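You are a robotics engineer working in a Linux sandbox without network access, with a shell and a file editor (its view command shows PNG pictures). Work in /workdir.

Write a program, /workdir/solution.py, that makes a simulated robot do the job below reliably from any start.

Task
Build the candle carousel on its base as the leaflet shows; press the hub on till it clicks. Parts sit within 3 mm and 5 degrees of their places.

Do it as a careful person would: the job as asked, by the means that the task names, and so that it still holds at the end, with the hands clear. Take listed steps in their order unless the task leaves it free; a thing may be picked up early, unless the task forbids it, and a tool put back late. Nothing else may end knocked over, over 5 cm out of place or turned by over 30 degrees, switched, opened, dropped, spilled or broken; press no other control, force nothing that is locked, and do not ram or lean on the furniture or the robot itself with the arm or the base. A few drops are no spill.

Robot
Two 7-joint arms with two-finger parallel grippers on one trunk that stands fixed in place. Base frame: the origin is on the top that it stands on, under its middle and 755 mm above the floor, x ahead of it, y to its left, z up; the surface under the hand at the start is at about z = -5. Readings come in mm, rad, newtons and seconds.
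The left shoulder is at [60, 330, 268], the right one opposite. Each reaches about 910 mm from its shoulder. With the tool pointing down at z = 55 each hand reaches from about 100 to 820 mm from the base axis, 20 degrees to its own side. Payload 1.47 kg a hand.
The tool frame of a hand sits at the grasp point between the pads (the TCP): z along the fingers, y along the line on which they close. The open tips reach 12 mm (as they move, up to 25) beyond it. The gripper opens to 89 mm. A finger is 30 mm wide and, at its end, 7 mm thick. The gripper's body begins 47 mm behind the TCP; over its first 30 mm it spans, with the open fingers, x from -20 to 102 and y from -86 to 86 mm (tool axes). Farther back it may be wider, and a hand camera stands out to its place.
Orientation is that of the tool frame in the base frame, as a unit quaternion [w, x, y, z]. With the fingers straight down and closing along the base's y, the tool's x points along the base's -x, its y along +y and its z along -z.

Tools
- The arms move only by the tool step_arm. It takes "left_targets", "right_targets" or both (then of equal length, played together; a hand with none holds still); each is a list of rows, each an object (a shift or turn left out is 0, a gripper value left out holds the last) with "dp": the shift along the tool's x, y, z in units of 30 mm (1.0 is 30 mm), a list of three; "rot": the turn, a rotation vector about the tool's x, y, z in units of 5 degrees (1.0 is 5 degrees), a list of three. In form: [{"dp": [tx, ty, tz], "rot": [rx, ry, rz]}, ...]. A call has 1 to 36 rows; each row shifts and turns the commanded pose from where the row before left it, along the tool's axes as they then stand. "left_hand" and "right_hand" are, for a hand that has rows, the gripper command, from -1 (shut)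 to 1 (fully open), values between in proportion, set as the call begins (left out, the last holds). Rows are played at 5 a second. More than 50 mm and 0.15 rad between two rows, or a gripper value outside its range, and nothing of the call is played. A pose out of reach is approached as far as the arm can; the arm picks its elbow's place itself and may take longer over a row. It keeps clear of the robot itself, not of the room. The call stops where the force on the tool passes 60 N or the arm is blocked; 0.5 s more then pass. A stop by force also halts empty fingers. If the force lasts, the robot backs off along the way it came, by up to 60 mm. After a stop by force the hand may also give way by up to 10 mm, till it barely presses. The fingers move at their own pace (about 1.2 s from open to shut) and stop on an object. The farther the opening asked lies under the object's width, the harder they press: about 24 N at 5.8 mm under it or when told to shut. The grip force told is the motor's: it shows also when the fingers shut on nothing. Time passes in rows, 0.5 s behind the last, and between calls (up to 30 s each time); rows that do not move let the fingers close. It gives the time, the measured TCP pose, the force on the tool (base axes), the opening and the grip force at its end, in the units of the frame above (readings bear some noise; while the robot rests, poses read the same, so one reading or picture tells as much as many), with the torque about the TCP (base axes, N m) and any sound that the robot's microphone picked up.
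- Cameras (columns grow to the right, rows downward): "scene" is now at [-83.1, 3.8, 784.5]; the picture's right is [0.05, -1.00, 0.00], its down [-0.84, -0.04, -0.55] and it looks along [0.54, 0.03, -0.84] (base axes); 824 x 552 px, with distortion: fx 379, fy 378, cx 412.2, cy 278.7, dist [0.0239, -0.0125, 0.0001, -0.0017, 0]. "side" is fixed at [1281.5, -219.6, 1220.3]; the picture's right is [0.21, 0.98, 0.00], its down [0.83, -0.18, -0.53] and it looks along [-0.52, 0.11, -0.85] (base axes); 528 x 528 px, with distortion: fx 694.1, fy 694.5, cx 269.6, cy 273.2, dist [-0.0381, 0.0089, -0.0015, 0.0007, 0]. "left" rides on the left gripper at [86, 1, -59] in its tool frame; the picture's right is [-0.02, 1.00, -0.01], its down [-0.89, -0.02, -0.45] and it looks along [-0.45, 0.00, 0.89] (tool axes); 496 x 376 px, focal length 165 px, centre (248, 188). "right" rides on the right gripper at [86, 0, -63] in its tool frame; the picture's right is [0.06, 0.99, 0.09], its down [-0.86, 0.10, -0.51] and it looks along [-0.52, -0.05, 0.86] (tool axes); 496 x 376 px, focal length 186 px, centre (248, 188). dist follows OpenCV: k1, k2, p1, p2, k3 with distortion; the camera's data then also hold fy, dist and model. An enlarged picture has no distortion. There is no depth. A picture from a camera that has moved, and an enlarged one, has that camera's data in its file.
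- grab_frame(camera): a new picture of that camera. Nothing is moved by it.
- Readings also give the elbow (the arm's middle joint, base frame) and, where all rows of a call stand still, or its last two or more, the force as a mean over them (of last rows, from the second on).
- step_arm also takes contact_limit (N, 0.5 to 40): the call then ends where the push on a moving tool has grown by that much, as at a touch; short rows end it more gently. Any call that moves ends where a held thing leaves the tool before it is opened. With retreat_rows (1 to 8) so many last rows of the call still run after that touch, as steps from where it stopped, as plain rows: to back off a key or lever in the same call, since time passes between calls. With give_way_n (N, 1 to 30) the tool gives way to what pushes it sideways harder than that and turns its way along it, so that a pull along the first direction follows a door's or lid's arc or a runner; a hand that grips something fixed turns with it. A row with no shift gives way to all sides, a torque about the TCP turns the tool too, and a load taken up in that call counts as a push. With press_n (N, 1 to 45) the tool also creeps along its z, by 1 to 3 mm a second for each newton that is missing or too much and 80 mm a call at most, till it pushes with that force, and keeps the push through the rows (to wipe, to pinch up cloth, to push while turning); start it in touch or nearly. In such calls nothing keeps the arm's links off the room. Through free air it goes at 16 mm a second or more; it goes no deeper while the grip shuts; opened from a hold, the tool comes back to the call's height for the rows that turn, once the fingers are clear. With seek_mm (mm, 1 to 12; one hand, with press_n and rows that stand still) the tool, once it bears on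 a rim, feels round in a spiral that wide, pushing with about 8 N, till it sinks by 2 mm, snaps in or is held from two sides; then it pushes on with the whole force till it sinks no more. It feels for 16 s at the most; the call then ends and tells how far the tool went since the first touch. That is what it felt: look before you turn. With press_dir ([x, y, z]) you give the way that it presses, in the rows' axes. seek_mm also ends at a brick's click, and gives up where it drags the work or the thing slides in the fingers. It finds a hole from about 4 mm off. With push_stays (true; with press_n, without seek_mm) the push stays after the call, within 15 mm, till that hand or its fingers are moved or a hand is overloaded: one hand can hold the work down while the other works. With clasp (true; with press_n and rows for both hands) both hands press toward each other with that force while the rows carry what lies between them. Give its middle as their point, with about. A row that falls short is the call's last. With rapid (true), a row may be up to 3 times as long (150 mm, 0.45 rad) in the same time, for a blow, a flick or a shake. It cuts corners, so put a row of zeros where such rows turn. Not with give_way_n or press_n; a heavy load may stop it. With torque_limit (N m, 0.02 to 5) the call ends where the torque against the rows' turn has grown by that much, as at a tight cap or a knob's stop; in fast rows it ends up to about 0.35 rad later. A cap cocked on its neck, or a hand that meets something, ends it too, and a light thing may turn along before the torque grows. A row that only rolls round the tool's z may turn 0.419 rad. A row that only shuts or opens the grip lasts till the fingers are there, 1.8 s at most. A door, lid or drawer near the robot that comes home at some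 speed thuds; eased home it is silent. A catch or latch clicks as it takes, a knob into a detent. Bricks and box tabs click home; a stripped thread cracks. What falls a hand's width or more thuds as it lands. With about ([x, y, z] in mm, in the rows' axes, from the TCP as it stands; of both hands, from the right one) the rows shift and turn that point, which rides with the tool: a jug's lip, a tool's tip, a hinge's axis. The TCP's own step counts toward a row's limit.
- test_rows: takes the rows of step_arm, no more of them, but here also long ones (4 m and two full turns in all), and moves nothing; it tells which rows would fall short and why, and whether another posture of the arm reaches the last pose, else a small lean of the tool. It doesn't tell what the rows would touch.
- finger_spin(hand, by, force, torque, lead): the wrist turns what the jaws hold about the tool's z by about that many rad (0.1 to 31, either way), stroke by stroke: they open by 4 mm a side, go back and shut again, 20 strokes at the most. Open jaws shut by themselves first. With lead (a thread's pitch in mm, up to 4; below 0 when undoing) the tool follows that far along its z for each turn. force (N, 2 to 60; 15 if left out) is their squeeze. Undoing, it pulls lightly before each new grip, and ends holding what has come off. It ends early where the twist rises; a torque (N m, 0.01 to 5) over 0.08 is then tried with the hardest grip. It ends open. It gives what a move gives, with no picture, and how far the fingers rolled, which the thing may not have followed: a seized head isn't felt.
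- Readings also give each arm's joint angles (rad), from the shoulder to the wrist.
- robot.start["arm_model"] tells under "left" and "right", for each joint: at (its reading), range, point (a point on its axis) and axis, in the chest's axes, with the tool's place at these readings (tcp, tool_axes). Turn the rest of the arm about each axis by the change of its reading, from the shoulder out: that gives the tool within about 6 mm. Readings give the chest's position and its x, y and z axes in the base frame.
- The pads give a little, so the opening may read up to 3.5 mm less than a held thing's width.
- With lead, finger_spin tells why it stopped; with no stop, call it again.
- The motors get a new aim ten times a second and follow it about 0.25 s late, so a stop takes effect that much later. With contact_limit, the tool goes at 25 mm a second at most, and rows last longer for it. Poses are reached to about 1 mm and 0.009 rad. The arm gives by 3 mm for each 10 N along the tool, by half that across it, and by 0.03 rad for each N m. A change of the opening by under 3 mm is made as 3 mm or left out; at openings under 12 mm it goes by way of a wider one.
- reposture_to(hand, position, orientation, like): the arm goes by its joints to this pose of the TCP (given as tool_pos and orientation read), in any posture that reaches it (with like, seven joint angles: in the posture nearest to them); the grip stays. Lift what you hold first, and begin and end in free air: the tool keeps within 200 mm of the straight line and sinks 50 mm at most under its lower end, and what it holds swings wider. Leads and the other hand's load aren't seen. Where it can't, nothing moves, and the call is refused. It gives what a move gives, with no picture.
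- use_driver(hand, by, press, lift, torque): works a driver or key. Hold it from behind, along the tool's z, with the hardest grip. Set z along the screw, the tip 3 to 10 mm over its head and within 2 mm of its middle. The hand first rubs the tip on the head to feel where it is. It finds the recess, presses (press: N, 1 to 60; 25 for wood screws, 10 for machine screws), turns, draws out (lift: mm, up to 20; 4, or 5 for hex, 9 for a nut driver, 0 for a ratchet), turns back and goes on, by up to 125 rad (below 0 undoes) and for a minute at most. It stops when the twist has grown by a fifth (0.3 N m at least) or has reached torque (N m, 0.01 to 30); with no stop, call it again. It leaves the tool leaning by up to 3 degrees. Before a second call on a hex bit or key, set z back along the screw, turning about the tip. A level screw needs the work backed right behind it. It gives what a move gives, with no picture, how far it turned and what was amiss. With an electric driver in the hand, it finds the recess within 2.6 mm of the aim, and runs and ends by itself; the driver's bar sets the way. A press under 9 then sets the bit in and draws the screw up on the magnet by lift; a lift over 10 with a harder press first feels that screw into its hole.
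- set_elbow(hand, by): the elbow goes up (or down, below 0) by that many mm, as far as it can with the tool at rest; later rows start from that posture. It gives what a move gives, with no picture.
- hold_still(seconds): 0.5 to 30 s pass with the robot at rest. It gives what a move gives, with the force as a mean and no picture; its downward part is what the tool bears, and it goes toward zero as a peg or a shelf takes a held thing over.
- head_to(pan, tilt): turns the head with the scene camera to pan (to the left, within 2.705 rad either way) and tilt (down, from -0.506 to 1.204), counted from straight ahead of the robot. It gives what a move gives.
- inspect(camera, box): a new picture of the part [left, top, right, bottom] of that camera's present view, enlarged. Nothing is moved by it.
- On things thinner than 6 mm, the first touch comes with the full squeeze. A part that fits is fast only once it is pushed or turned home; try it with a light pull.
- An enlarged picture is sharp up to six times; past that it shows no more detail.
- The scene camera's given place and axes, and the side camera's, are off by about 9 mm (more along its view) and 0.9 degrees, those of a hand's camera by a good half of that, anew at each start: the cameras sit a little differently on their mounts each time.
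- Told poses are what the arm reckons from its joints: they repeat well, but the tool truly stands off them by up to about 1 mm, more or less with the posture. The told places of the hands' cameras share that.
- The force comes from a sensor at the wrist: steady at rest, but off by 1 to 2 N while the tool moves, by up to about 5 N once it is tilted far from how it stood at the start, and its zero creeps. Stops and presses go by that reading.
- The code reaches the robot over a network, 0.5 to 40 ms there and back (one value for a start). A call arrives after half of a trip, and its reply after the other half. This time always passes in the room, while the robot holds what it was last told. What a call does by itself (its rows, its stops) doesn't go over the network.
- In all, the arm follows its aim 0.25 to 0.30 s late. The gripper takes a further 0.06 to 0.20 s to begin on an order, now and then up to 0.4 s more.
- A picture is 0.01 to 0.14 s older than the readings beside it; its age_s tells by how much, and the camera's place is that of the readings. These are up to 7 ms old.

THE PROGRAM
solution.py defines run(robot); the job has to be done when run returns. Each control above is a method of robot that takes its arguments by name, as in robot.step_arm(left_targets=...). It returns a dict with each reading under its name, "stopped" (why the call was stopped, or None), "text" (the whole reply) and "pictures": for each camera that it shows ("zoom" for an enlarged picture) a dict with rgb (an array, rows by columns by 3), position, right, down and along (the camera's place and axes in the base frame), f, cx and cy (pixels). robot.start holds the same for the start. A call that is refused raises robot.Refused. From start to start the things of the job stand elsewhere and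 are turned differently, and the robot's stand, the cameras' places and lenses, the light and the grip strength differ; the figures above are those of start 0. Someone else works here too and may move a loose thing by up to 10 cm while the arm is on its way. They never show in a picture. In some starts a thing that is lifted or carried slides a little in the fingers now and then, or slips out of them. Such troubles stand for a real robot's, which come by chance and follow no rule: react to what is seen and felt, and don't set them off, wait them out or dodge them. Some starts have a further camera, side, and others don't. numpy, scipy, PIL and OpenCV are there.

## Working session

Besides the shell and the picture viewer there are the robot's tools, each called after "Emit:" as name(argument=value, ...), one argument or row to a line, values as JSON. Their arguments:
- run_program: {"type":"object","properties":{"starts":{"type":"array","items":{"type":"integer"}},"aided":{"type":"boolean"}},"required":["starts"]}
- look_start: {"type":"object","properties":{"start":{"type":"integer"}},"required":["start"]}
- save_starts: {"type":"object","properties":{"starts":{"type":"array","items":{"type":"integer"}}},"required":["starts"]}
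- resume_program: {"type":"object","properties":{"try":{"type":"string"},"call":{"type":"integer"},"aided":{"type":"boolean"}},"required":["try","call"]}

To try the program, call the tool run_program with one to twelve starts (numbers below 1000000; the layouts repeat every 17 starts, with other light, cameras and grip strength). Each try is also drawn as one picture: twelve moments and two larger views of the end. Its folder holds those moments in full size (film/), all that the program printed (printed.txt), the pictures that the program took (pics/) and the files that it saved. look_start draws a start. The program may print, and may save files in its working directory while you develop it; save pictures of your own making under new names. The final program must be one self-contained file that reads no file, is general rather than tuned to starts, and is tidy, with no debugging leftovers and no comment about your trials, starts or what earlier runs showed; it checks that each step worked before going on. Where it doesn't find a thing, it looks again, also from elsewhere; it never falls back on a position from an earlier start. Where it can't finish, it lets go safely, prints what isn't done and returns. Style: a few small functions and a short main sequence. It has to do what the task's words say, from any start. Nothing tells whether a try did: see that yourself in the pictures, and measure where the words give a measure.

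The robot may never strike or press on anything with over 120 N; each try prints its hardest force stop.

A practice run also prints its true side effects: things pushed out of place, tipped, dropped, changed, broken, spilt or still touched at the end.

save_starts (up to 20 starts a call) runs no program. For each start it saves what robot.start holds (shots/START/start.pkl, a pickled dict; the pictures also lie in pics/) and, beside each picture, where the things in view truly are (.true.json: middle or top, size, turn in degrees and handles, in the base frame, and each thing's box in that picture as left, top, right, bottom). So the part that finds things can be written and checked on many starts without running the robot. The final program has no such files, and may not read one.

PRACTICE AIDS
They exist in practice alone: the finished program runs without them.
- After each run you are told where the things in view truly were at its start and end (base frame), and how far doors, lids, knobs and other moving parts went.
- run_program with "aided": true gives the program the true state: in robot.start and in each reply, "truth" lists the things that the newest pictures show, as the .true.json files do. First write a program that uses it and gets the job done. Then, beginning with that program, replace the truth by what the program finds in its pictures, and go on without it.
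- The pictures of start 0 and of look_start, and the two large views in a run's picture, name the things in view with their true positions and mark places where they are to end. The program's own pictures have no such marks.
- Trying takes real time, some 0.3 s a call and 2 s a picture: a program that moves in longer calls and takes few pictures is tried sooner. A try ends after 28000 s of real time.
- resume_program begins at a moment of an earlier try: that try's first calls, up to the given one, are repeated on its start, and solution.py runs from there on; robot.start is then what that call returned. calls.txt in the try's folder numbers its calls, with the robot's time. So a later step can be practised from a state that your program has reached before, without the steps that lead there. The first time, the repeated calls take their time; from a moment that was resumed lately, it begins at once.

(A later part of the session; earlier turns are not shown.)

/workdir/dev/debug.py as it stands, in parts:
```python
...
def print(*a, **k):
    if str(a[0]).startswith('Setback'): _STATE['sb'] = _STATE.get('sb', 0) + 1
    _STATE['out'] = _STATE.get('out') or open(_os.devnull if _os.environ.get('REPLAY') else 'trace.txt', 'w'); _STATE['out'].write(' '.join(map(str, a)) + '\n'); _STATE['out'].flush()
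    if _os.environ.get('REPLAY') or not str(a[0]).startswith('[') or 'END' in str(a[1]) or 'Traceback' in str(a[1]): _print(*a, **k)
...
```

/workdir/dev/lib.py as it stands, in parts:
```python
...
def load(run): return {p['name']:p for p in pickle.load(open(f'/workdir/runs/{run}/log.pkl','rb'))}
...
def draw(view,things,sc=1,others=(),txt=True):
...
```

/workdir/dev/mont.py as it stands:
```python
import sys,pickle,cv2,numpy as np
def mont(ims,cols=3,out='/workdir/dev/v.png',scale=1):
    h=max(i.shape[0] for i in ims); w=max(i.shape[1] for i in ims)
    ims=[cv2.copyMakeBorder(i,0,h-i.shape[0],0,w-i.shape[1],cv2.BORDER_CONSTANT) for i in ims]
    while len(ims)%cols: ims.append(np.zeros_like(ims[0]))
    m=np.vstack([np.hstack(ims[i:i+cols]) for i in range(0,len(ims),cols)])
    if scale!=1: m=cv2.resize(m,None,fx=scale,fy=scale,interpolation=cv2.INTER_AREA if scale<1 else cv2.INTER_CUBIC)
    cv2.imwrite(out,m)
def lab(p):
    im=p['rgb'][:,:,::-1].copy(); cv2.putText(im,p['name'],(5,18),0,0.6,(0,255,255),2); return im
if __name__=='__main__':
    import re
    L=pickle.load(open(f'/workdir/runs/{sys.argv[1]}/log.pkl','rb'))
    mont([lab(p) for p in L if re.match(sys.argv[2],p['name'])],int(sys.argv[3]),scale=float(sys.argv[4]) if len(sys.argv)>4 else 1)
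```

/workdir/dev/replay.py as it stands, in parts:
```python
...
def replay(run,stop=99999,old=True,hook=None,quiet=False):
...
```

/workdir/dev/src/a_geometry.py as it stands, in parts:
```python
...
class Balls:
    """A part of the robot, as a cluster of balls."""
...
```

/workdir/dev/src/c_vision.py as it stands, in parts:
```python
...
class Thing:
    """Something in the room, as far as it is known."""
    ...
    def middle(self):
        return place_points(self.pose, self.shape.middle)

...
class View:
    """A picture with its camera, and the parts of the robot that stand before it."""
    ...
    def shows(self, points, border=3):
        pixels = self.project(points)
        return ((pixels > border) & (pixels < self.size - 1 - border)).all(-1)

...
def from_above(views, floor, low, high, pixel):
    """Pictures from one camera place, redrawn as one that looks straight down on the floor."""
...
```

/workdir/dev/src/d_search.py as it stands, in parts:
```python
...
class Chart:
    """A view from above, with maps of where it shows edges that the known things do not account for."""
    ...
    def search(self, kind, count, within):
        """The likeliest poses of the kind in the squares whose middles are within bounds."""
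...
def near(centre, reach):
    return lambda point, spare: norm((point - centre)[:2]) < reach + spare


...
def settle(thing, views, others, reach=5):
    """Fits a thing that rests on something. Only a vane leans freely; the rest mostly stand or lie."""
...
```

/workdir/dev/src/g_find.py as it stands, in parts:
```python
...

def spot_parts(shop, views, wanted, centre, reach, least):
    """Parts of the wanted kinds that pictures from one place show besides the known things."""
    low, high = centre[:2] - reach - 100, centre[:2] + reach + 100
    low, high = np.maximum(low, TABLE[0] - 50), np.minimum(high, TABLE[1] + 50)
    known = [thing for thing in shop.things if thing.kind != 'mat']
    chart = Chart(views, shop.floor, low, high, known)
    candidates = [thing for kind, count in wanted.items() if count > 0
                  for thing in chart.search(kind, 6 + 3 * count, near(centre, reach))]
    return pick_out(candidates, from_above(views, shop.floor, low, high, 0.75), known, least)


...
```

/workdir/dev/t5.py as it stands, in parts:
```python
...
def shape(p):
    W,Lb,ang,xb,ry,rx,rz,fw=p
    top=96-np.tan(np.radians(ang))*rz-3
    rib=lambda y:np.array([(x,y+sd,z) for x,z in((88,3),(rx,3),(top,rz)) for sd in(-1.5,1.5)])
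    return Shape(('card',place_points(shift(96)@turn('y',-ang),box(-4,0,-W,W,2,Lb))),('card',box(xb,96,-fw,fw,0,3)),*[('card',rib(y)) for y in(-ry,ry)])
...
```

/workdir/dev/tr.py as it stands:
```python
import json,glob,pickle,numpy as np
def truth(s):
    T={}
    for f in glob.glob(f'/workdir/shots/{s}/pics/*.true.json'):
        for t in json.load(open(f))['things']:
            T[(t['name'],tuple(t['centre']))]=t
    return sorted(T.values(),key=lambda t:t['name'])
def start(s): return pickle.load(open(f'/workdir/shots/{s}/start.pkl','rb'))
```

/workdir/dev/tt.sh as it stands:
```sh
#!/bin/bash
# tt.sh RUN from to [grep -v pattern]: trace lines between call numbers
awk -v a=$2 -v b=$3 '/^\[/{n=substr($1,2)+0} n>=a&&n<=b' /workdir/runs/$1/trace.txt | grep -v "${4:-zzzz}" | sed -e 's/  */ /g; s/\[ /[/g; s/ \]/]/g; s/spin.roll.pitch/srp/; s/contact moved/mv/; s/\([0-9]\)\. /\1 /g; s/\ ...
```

View /workdir/dev/v.png

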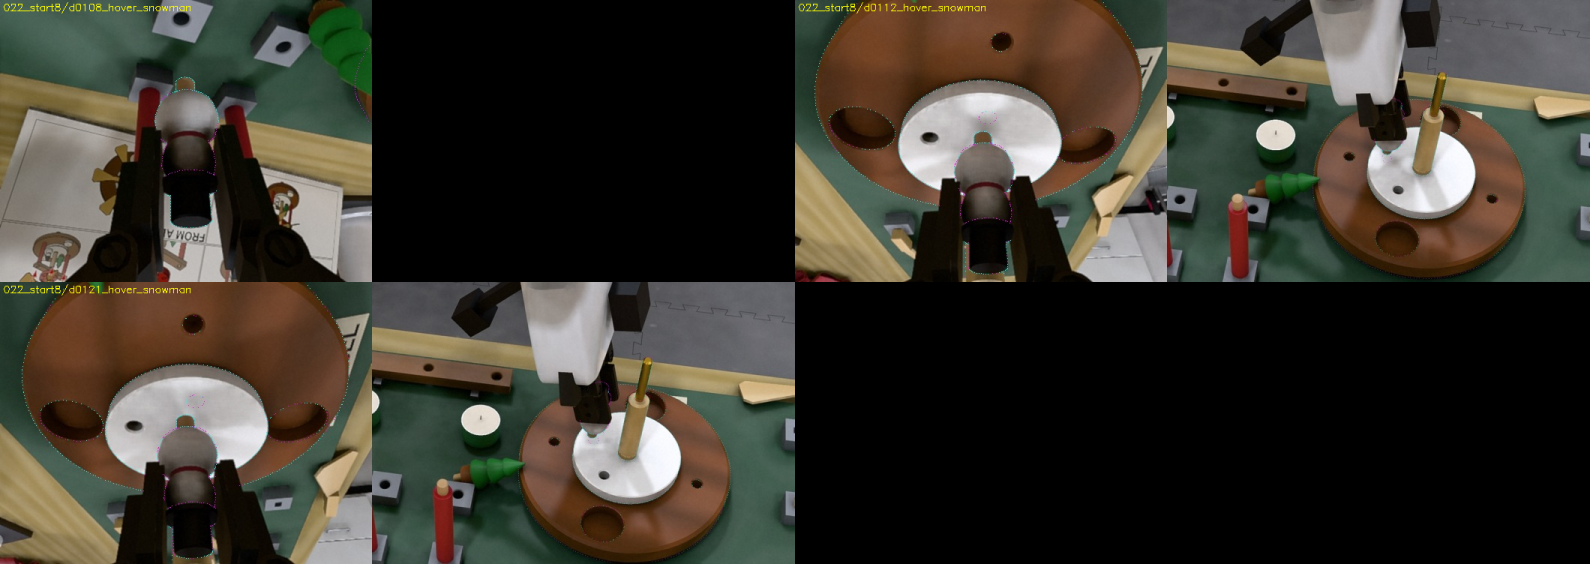

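```bash
cd /workdir/dev && ./tt.sh 022_start10 385 410 | head -9; echo; ./tt.sh 022_start11 370 625 'down|confirm' | cut -c1-150 | head -42; python - <<'E'
import glob,cv2
from mont import mont
fs=sorted(glob.glob('/workdir/runs/022_start10/d0*hover_vane.jpg'))[:1]+sorted(glob.glob('/workdir/runs/022_start11/d0*hover_vane.jpg'))
ims=[]
for f in fs:
    im=cv2.imread(f)
    if im.shape[1]<600: cv2.putText(im,f[-32:-15],(4,14),0,.45,(0,255,255),1); ims.append(im)
mont(ims[:6],3,scale=1)
E
```

```text
[395] study vane [492.5 210.3 37.2] ypr[-80.1 -10 -118.1] s0.78 -> vane [459.5 211.5 20.9] ypr[-94.5 -0.5 162.6] s0.80 1.8s
[395] plan none {'right': 4, 'left': 6}
[395] detour 21.6 left 120 1.6s
[402] held vane [459.2 211.5 20.6] ypr[-94.5 -0.6 162.5] s0.80 gap 16.9 off [-0.5 -0.4 -0.3] q [0.34 0.28 -0.01 2.27 -0.29 0.81 2.04]
[406] in hand s0.54 [0.57] mv [2 -0.25 -1.35] rot [9.4 0.2 2.3] lean 16 q [0.34 0.15 0 2.24 -0.26 0.97 1.99]
Setback: the vane cannot be put there as it is held.
Setback: the vane cannot be put there as it is held.
Setback: the vane cannot be put there as it is held.
Setback: the vane cannot be put there as it is held.

[370] confirm hub True [0.75, 0.8]
[377] study vane [474.2 -276.7 23.5] ypr[-61 2.5 1.8] s0.76 -> vane [472.1 -276.2 24.6] ypr[-61.3 3.3 1.4] s0.78 1.9s
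[377] plan 5.5 right at[19 0 6] srp[-0 0 15] early0.0 roll0 lean18 0.3s
[385] held vane [471.8 -276.3 24.4] ypr[-60.9 3 1.5] s0.78 gap 12.0 off [-0.2 -0.2 -0.5] q [-0.11 0.21 0.16 2.36 0.39 0.73 -2.35]
[389] in hand s0.72 [0.72] mv [0.07 -0.15 -0.35] rot [0.1 -2.5 -0.8] lean 18 q [-0.11 0.06 0.16 2.33 0.36 0.9 -2.29]
[396] carousel moved [0.49 -0.05 1.62] -0.55 rotor -177.7->-177.5
[396] in hand s0.63 [0.67, 0.61] mv [0.3 -0.55 -0.99] rot [-0.3 0.4 -0.5] lean 17 q [0.79 0.07 0.03 1.95 -0.29 1.25 2.11]
[399] down 4 stop [0.55 0.43 12.82] F [-0.1 0.3 0.1]
[400] down 8 free [0.65 1.63 0.32] F [-1.1 0.7 6.4]
[406] confirm vane True [0.49, 0.42]
[413] study vane [625.7 -361.1 24.3] ypr[-60.8 2.8 -0.4] s0.59 -> vane [620.5 -360.5 30.6] ypr[-61.2 3.2 -178.6] s0.83 2.2s
[413] plan none {'right': 6, 'left': 0}
[413] detour 20.8 right 120 1.8s
[420] held vane [620.5 -360.6 30.6] ypr[-61.1 3.1 -178.6] s0.83 gap 13.6 off [-1.1 0.2 -0.7] q [0.28 0.69 -0.51 1.67 0.64 1.14 -2.6]
[424] in hand s0.56 [0.58] mv [-1.35 0.05 1.81] rot [-4.5 -3.3 -1.4] lean 18 q [0.31 0.6 -0.56 1.64 0.59 1.25 -2.54]
[429] in hand s0.45 [0.44] mv [0.12 -0.05 0.16] rot [-0.2 -0.8 -0.7] lean 55 q [1.16 0.59 0.01 1.77 -1.21 1.07 0.65]
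[443] study vane [446.5 123.4 34.4] ypr[-120 -9.5 -117.7] s0.83 -> vane [445.4 126.8 22.7] ypr[-121.4 -6.4 103.4] s0.80 2.3s
[443] plan none {'right': 4, 'left': 6}
[443] detour 19.0 left 120 2.1s
[450] held vane [445.5 126.9 22.7] ypr[-121.4 -6.6 103.2] s0.80 gap 12.0 off [-0.1 -0 0.1] q [0.25 0.2 0.04 2.44 0.88 0.54 0.53]
[454] in hand s0.64 [0.69] mv [0.56 0.07 0.06] rot [-0.1 1.3 -1.1] lean 25 q [0.26 0.04 0.01 2.44 0.71 0.67 0.7]
[458] in hand s0.46 [0.51] mv [-0.4 -0.06 -0.02] rot [0 -1.4 0.4] lean 69 q [0.1 0.86 -0.02 1.38 0.58 1.98 1.91]
[469] study vane [446.7 122.5 33.2] ypr[-79.8 0.3 21.8] s0.80 -> vane [444.7 122.7 15.3] ypr[-66.2 9.2 -28.2] s0.71 2.1s
[469] plan 5.0 left at[20 0 6] srp[-0 0 -0] early0.0 roll0 lean30 0.5s
Setback: the fingers met something on the way to the vane.
[483] study vane [703 -315.3 19.3] ypr[-65.5 -3.5 3.4] s0.53 -> vane [699.8 -317.7 30.5] ypr[-61 3.2 -178.8] s0.67 1.8s
[483] plan none {'right': 6, 'left': 0}
[483] detour 22.4 right 120 1.8s
[490] held vane [699.6 -317.7 30.5] ypr[-61.2 3.4 -178.8] s0.67 gap 14.0 off [-0.4 0.2 0.6] q [0.24 0.95 -0.49 1.21 0.7 1.32 -2.45]
[494] in hand s0.54 [0.55] mv [-1.09 -0.21 1.91] rot [-4.4 -3.6 -1.8] lean 19 q [0.25 0.88 -0.53 1.15 0.68 1.44 -2.41]
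[498] in hand s0.47 [0.45] mv [-0.16 -0.02 0.6] rot [0.3 -0.3 -0.1] lean 56 q [1.3 0.49 0.03 1.95 -1.64 0.7 0.69]
[513] study vane [325.9 238.9 33.1] ypr[-80.1 -9.7 -118.2] s0.67 -> vane [304.1 236.4 17.9] ypr[-86.3 0.3 162.8] s0.79 2.1s
[513] plan none {'right': 5, 'left': 6}
[513] detour 24.6 right 120 1.6s
[522] held vane [304.3 236.2 18.1] ypr[-86.2 0.1 162.7] s0.79 gap 12.0 off [-0.3 0.4 1.3] q [1.12 0.68 0.01 1.69 0.39 0.64 -0.8]
[526] in hand s0.64 [0.66] mv [-0.91 -0.05 -2.3] rot [-0.9 -3.6 -1] lean 17 q [1.11 0.58 -0 1.67 0.36 0.75 -0.76]
[530] in hand s0.49 [0.48] mv [-0.26 0.03 -0.78] rot [-0.4 0.8 0.5] lean 60 q [1.33 0.51 0.03 1.96 -1.72 0.77 0.75]
[545] study vane [326.5 236.9 34.3] ypr[-80.3 -9.7 -117.9] s0.79 -> vane [356.1 242.7 18.6] ypr[-75.7 0.3 135.8] s0.78 2.4s
[545] plan none {'right': 10, 'left': 10}
[545] detour 28.2 left 120 1.8s
[554] held vane [356.1 242.7 18.6] ypr[-75.6 0.3 135.7] s0.78 gap 12.0 off [0.9 -0.4 0.4] q [0.24 0.07 0.06 2.55 -0.17 0.85 2.24]
[558] in hand s0.63 [0.64] mv [-0.7 0.2 -2.08] rot [0.1 -3.1 -0.9] lean 20 q [0.24 -0.09 0.07 2.51 -0.13 1.05 2.19]
```

View /workdir/dev/v.png

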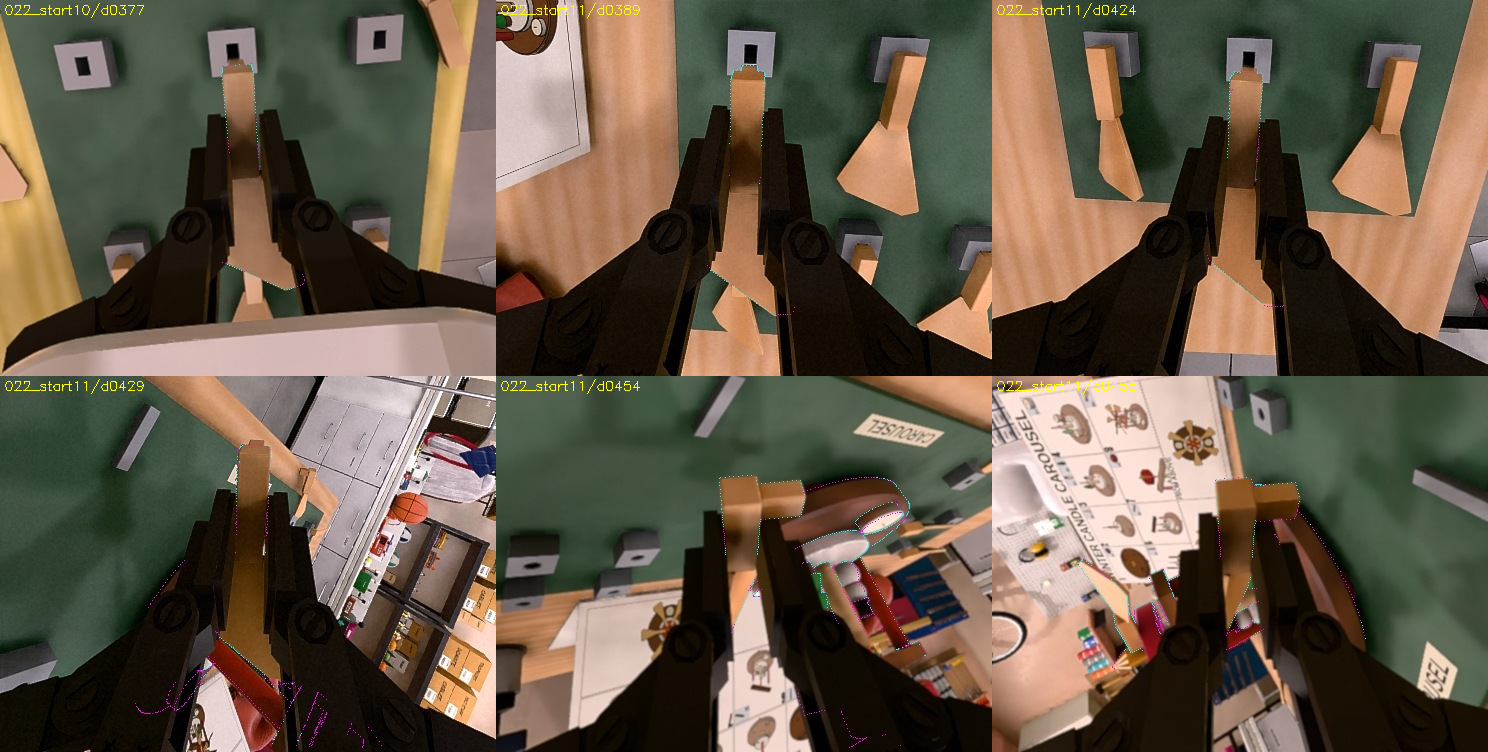

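```bash
cd /workdir/dev && ./tt.sh 022_start6 520 670 | cut -c1-150 | tail -24; echo; grep -n -B2 -A1 Setback ../runs/022_start4/trace.txt | sed -e 's/  */ /g' | cut -c1-170; ls ../runs/022_start6 | grep -E "^d0(5[4-9]|6)" | tr '\n' ' '
```

```text
[523] study vane [440 -459.2 17.5] ypr[-95.2 1 -178.1] s0.81 -> vane [429.5 -451.2 29.7] ypr[-93.9 3 -178.9] s0.77 2.0s
[523] plan none {'right': 6, 'left': 0}
[523] detour 19.6 right 120 1.2s
[530] held vane [429.9 -451.1 30.1] ypr[-94 3.1 -178.7] s0.77 gap 14.1 off [0.1 -0.3 0.4] q [-0.24 0.13 -0.16 2.46 0.51 0.71 0.83]
[534] in hand s0.66 [0.67] mv [0.49 0.34 0.15] rot [3.8 2.7 0.3] lean 18 q [-0.24 -0.03 -0.18 2.44 0.4 0.86 0.94]
[537] in hand s0.47 [0.45] mv [-0.19 -0.53 -0] rot [0.3 -0 0.6] lean 56 q [-0.72 0.39 -0.03 2.08 0.98 1.3 -0.94]
[548] study vane [516.6 -489.1 34.2] ypr[-39.9 -10 -117.9] s0.77 -> vane [534.9 -477.2 16] ypr[-42.6 9.9 -30.2] s0.84 1.8s
[548] plan 5.2 right at[20 0 6] srp[-0 0 -0] early0.0 roll0 lean32 0.2s
[555] held vane [535 -477.2 15.9] ypr[-42.7 9.6 -30.5] s0.84 gap 12.2 off [-0.1 -0 -0.8] q [-0.11 0.64 0.01 1.72 -0.35 1.26 -2.36]
[559] in hand s0.65 [0.67] mv [-0.68 -0.13 -0.7] rot [0.7 0.5 -0.9] lean 32 q [-0.11 0.54 0.01 1.69 -0.34 1.39 -2.4]
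[564] carousel moved [-0.21 0.51 0.25] 0.56 rotor -179.8->179.6
[564] in hand s0.56 [0.34, 0.7] mv [-0.01 0.15 1.11] rot [-1 -0.7 1.2] lean 1 q [0.25 -0 0.16 2.04 -0.01 1.12 0.18]
[567] down 4 stop [0.96 -0.26 11.19] F [0 0.8 -0.1]
[568] down 8 free [0.86 -0.06 -0.61] F [-1.1 0.5 2.6]
[574] confirm vane True [0.29, 0.58]
[580] study vane [511.4 -202.4 176.4] ypr[-104.6 2.5 -0] s0.59 -> None 1.5s
Stopped: no loose vane is to be seen. Not built in: vane, vane.
[662] END setbacks 1 real 1232s cpu 204s sim 1022.2

31-[170] in hand s0.61 [0.74] contact moved [ 0.75 0.1 -1.37] rot [-0. 0.2 -0.3] lean 14 q [ 0.52 0.82 -0. 1.23 -0.28 1.02 0.72]
32-[183] carousel moved [-1.44 0.09 -0.69] -0.01 rotor 175.5->175.8
33:Setback: the carousel is not where it was.
34-[196] carousel moved [-1.43 0.08 -0.7 ] 0.01 rotor 175.8->175.7
--
46-[248] detour inf None 13 1.2s
47-[248] blocker None
48:Setback: no grip suits the tealight as it lies.
49-[254] study tealight [ 609.8 -217. 30.3] ypr[-177.3 89.6 -0. ] s0.70 -> tealight [ 610. -216.9 30.7] ypr[-177.3 89.4 -0. ] s0.69 1.6s
--
59-[295] held tealight [ 610.2 -217. 30.6] ypr[ 14.9 89.4 -168.1] s0.69 gap 37.2 off [-1.1 1. -2.1] q [ 0.33 0.55 0.01 2.48 0.32 -0.69 -0.05]
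60-[299] in hand s0.53 [0.65] contact moved [-3.85 0.36 4.45] rot [-1.3 0. -0.9] lean 45 q [ 0.39 0.34 -0.03 2.53 0.42 -0.53 -0.14]
61:Setback: the carousel is not where it was.
62-[327] in hand s0.63 [0.74] contact moved [ 4.03 -0.71 -0.18] rot [-1.4 -6.3 -2.2] lean 45 q [ 0.68 0.78 -0.01 1.41 0.95 1.03 1.2 ]
--
94-[480] in hand s0.75 [0.74] contact moved [ 0.57 0.16 -0.36] rot [0.2 0.2 0. ] lean 0 q [-0.01 0.1 0.01 2.27 0. 0.77 -0.65]
95-[481] ! reposture_to heard: thud | stopped (left hand): the held thing left the tool; the commanded pose is now the measured one
96:Setback: stopped (left hand): the held thing left the tool; the commanded pose is now the measured one.
97:Setback: the hub has slipped out of the fingers.
98-[506] study hub [586.5 176.8 37.5] ypr[57.4 -4. 3.5] s0.72 -> hub [584.2 175.5 40.5] ypr[-1.4 1.5 7.2] s0.85 2.4s
d0548_study_vane.jpg d0559_hover_vane.jpg d0564_hover_vane.jpg d0574_confirm_vane.jpg d0580_study_vane.jpg 
```

```bash
cd /workdir/dev && grep -n -B12 "does not seem" ../runs/022_start6/trace.txt | sed -e 's/  */ /g' | cut -c1-170; ./tt.sh 022_start4 196 296 | cut -c1-150; python - <<'E'
import glob,cv2,re
from mont import mont
t=open('/workdir/runs/022_start6/trace.txt').read()
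n=int(re.search(r'\[(\d+)\] confirm vane False',t)[1])
fs=[f for f in sorted(glob.glob('/workdir/runs/022_start6/d0*.jpg')) if n-28<int(f.split('/d0')[1][:3])<=n][-2:]+sorted(glob.glob('/workdir/runs/022_start4/d0*astray.jpg'))
ims=[]
for f in fs:
    im=cv2.imread(f); cv2.putText(im,f.split('runs/')[1],(4,14),0,.45,(0,255,255),1); ims.append(im)
import numpy as np
mont(ims[:2]+[np.hstack(ims[2:4])],1,scale=1)
E
```

```text
86-[434] carousel moved [-0.82 -0.78 -0.8 ] 0.40 rotor -179.7->179.8
87-[434] in hand s0.59 [0.69, 0.51] contact moved [ 0.57 0.1 -0.24] rot [-0.7 0.6 0.2] lean 15 q [ 0.22 0.32 0. 1.61 0.22 1.36 -2.2 ]
88-[437] down 4 stop [ 0.09 0.03 -0.31] F [0.6 1.2 0.5]
89-[443] confirm vane True [0.49, 0.62]
90-[450] study vane [ 691.7 -162.4 19.4] ypr[-118.8 -2.4 -54.2] s0.49 -> vane [ 701. -165.2 7. ] ypr[-117.3 -0.3 -57.6] s0.59 2.4s
91-[450] plan 14.9 right at[18. 0. 6.] spin/roll/pitch[-0. 0. 30.] early0.0 roll32 lean38 0.0s
92-[457] held vane [ 701. -165.3 7. ] ypr[-117.3 -0.5 -57.7] s0.59 gap 16.3 off [-0.2 0.4 0.9] q [ 0.06 1.08 -0.01 1.05 0.73 1.21 -1.24]
93-[461] in hand s0.24 [0.25] contact moved [-3.95 3.23 5.89] rot [ 7.2 -7.2 5. ] lean 38 q [ 0.06 0.98 -0.01 1.07 0.71 1.27 -1.19]
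94-[468] in hand s0.32 [0.33, 0.3] contact moved [ 0.35 -0.26 0.2 ] rot [ 0.5 -0.2 -1.3] lean 38 q [ 0.09 -0.21 0.03 2.4 0.86 0.76 -1.82]
95-[471] down 4 stop [-0.3 -0.62 4.69] F [ 0.3 -0.3 0.2]
96-[472] down 8 free [-0.3 -0.62 -2.51] F [ 0.4 -0.8 1.6]
97-[484] confirm vane False [0.02, 0.08]
98:Setback: the vane does not seem to sit right.
[196] carousel moved [-1.43 0.08 -0.7] 0.01 rotor 175.8->175.7
[200] in hand s0.59 [0.71] mv [0.03 0.17 0] rot [-0.1 -0.7 -0.3] lean 45 q [-0.06 0.46 0.02 1.93 1.06 0.89 -2.1]
[212] study tealight [435.1 213.6 28.4] ypr[-157.8 85.3 -180] s0.56 -> tealight [438.8 214.2 21.7] ypr[51.1 2.2 0] s0.63 1.8s
[212] plan 5.4 left at[0 0 17.5] srp[-0 0 -0] early2.0 roll0 lean2 0.6s
[219] held tealight [438.9 214.4 21.7] ypr[51 2.1 -0.2] s0.63 gap 37.6 off [0.6 -0.1 -0.1] q [0.22 0.12 0.07 2.51 0.06 0.53 1.13]
[223] in hand s0.59 [0.72] mv [-0.65 0.58 0.27] rot [1.2 1.6 -0.1] lean 2 q [0.21 -0.04 0.07 2.47 0.06 0.72 1.13]
[229] in hand s0.54 [0.64, 0.28] mv [0.45 -0.24 -0.42] rot [-0.1 1.3 0] lean 2 q [0.87 0.5 -0.01 1.78 -0.04 0.87 -2.29]
[232] down 4 stop [-0.62 0.63 9.94] F [0.2 -0.2 -0.8]
[233] down 8 stop [-0.32 0.43 1.44] F [0.5 -0.3 -0.4]
[239] confirm tealight True [0.78, 0.83]
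[248] study tealight [632.5 -215.7 38.4] ypr[90.1 0.3 -0] s0.70 -> tealight [609.8 -217 30.3] ypr[-177.3 89.6 -0] s0.70 1.9s
[248] plan none {'right': 0, 'left': 0}
[248] detour inf None 13 1.2s
[248] blocker None
Setback: no grip suits the tealight as it lies.
[254] study tealight [609.8 -217 30.3] ypr[-177.3 89.6 -0] s0.70 -> tealight [610 -216.9 30.7] ypr[-177.3 89.4 -0] s0.69 1.6s
[254] plan none {'right': 0, 'left': 0}
[254] detour inf None 13 1.2s
[254] blocker vane [568.6 -280.5 27.9] ypr[-79.7 3.5 1.5] s0.80
[260] study vane [568.6 -280.5 27.9] ypr[-79.7 3.5 1.5] s0.80 -> vane [568.9 -280.3 28.2] ypr[-79.6 3.4 1.2] s0.89 1.9s
[267] held vane [569.1 -280.5 28.5] ypr[-79.7 3.5 1.3] s0.89 gap 12.0 off [0 0.3 1.5] q [0.07 0.37 0.05 2.11 0.07 0.64 -1.69]
[271] in hand s0.74 [0.74] mv [0.2 -0.06 0.02] rot [0.7 -1 -0.8] lean 4 q [0.07 0.26 0.06 2.07 0.07 0.8 -1.68]
[275] in hand s0.65 [0.67] mv [-0.04 -0.15 -0.07] rot [0.7 0.6 1] lean 31 q [0.82 0.89 0.02 1.15 0.6 1.1 -0.53]
[286] study tealight [610 -216.6 30.6] ypr[-176.9 89.6 0] s0.69 -> tealight [610.1 -217.2 30.7] ypr[-176.5 89.7 -0] s0.69 1.6s
[286] plan 15.0 right at[0 0 17.5] srp[-0 0 -45] early4.2 roll0 lean45 0.1s
[295] held tealight [610.2 -217 30.6] ypr[14.9 89.4 -168.1] s0.69 gap 37.2 off [-1.1 1 -2.1] q [0.33 0.55 0.01 2.48 0.32 -0.69 -0.05]
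```

View /workdir/dev/v.png

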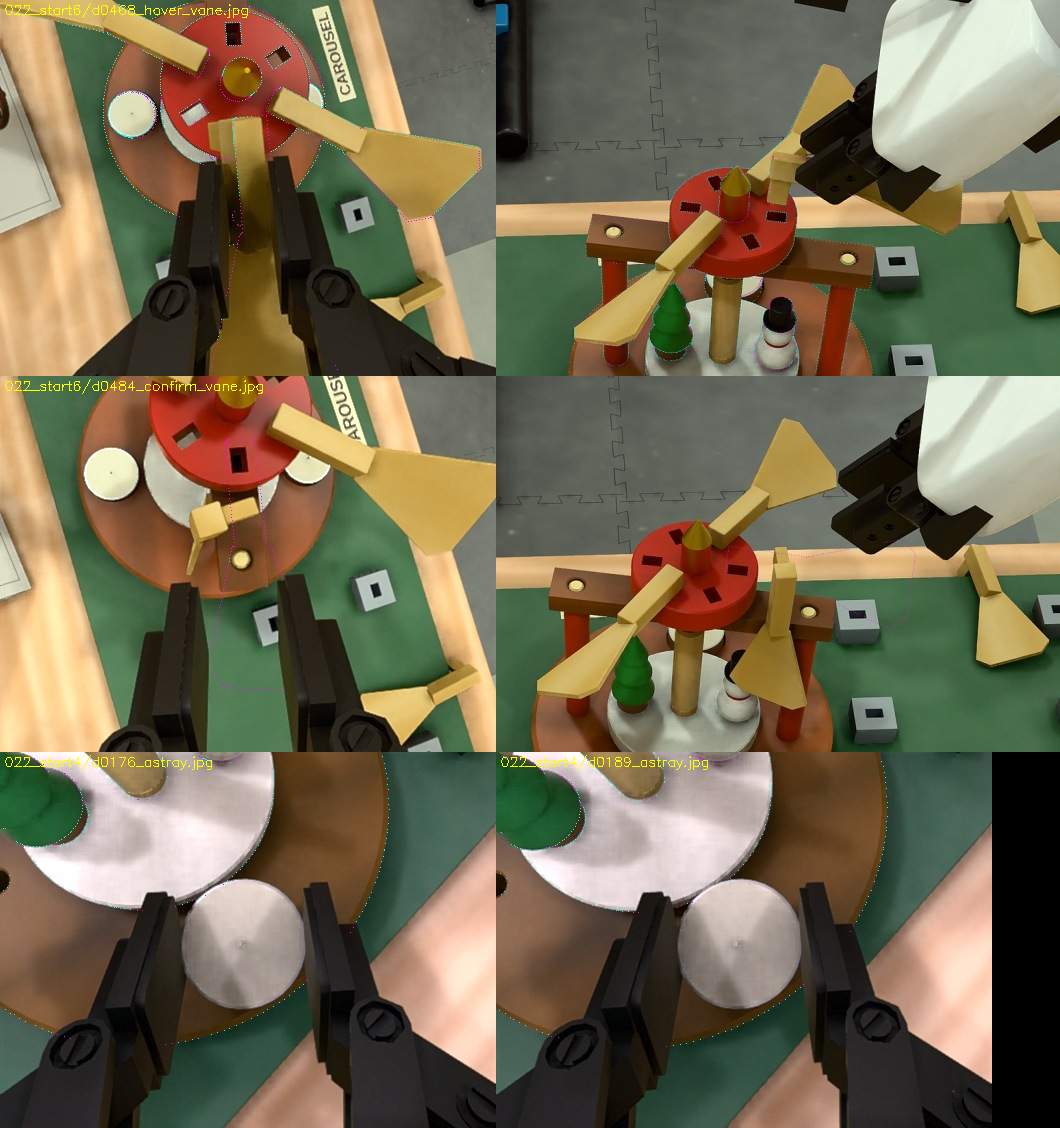

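```bash
cd /workdir/dev && cat > r3.py <<'E'
from replay import *
import sys
def hook(G):
    f=G['spot_parts']
    def sp(shop,views,wanted,centre,reach,least):
        r=f(shop,views,wanted,centre,reach,least)
        if G['_N'][0]>570:
            print(G['_N'][0],len(views),centre.round(),[G['_desc'](t) for t in r[:3]], 'shows',[bool(v.shows(np.array([242.,-314,4]))) for v in views])
            pickle.dump(([(v.rgb,v.pose,v.focal,v.centre,[(b.centres,b.radii) for b in v.blockers]) for v in views],[(t.kind,t.pose) for t in shop.things],shop.floor,centre,reach),open(f'/tmp/sp{G["_N"][0]}.pk','wb'))
        return r
    G['spot_parts']=sp
G=replay('022_start6',700,True,hook,True)
E
python r3.py 2>&1 | tail -22 | cut -c1-200
```

```text
585 4 [ 544. -109.    1.] [] shows [False, False, True, True]
589 1 [ 511. -608.    7.] [] shows [False]
592 1 [ 527. -358.    7.] [] shows [True]
595 1 [ 544. -109.    7.] [] shows [False]
599 1 [560. 140.   7.] [] shows [False]
602 1 [576. 390.   7.] [] shows [False]
607 1 [ 710. -621.    7.] [] shows [False]
610 1 [ 727. -372.    7.] [] shows [False]
613 1 [ 743. -122.    7.] [] shows [False]
617 1 [760. 127.   7.] [] shows [False]
620 1 [776. 377.   7.] [] shows [False]
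625 1 [ 311. -595.    7.] [] shows [False]
628 1 [ 328. -345.    7.] [] shows [True]
631 1 [344. -96.   7.] [] shows [False]
636 1 [360. 154.   7.] [] shows [False]
639 1 [377. 403.   7.] [] shows [False]
645 1 [ 112. -582.    7.] [] shows [False]
648 1 [ 128. -332.    7.] [] shows [True]
651 1 [144. -83.   7.] [] shows [False]
657 1 [161. 167.   7.] [] shows [False]
660 1 [177. 416.   7.] [] shows [False]
```

```bash
cd /workdir/dev && cat > t11.py <<'E'
from lib import *
ims=[]
for n in 585,628,648:
    vs,th,floor,c,reach=pickle.load(open(f'/tmp/sp{n}.pk','rb'))
    views=[View(a,b,f,ce,[Balls(*x) for x in bl]) for a,b,f,ce,bl in vs]; known=[Thing(k,p) for k,p in th if k!='mat']
    P=np.array([242.,-314,4])
    for fl in floor,floor-12:
        ch=Chart(views,fl,P[:2]-200,P[:2]+200,known)
        cs=ch.search('vane',6,near(P,20)); v=from_above(views,fl,P[:2]-110,P[:2]+110,.75)
        for t in cs: settle(t,[v],known)
        cs.sort(key=lambda t:-t.score); print(n,fl,[(t.middle.round(),round(t.score,2)) for t in cs[:3]])
    ims.append(draw(v,cs[:1],1,known)); ims.append(cv2.resize(ch.view.rgb[:,:,::-1]*ch.open[...,None],(294,294)))
mont(ims,6,scale=.9)
E
python t11.py
```

```text
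585 7.166024236241229 [(array([ 238., -309.,   16.]), np.float64(0.45)), (array([ 239., -306.,   18.]), np.float64(0.37)), (array([ 231., -304.,   25.]), np.float64(0.37))]
585 -4.833975763758771 [(array([ 243., -314.,    3.]), np.float64(0.48)), (array([ 243., -310.,    6.]), np.float64(0.39)), (array([ 235., -309.,   14.]), np.float64(0.37))]
628 7.166024236241229 [(array([ 189., -238.,   24.]), np.float64(0.14)), (array([ 234., -225.,   22.]), np.float64(0.1)), (array([ 236., -200.,   16.]), np.float64(0.07))]
628 -4.833975763758771 [(array([ 163., -183.,    5.]), np.float64(0.18)), (array([ 179., -236.,   12.]), np.float64(0.14)), (array([ 169., -186.,    7.]), np.float64(0.09))]
648 7.166024236241229 [(array([ 232., -336.,   22.]), np.float64(0.3)), (array([ 236., -344.,   21.]), np.float64(0.2)), (array([ 241., -277.,   23.]), np.float64(0.19))]
648 -4.833975763758771 [(array([ 247., -311.,    6.]), np.float64(0.33)), (array([ 224., -270.,   14.]), np.float64(0.31)), (array([ 233., -319.,   11.]), np.float64(0.3))]
```

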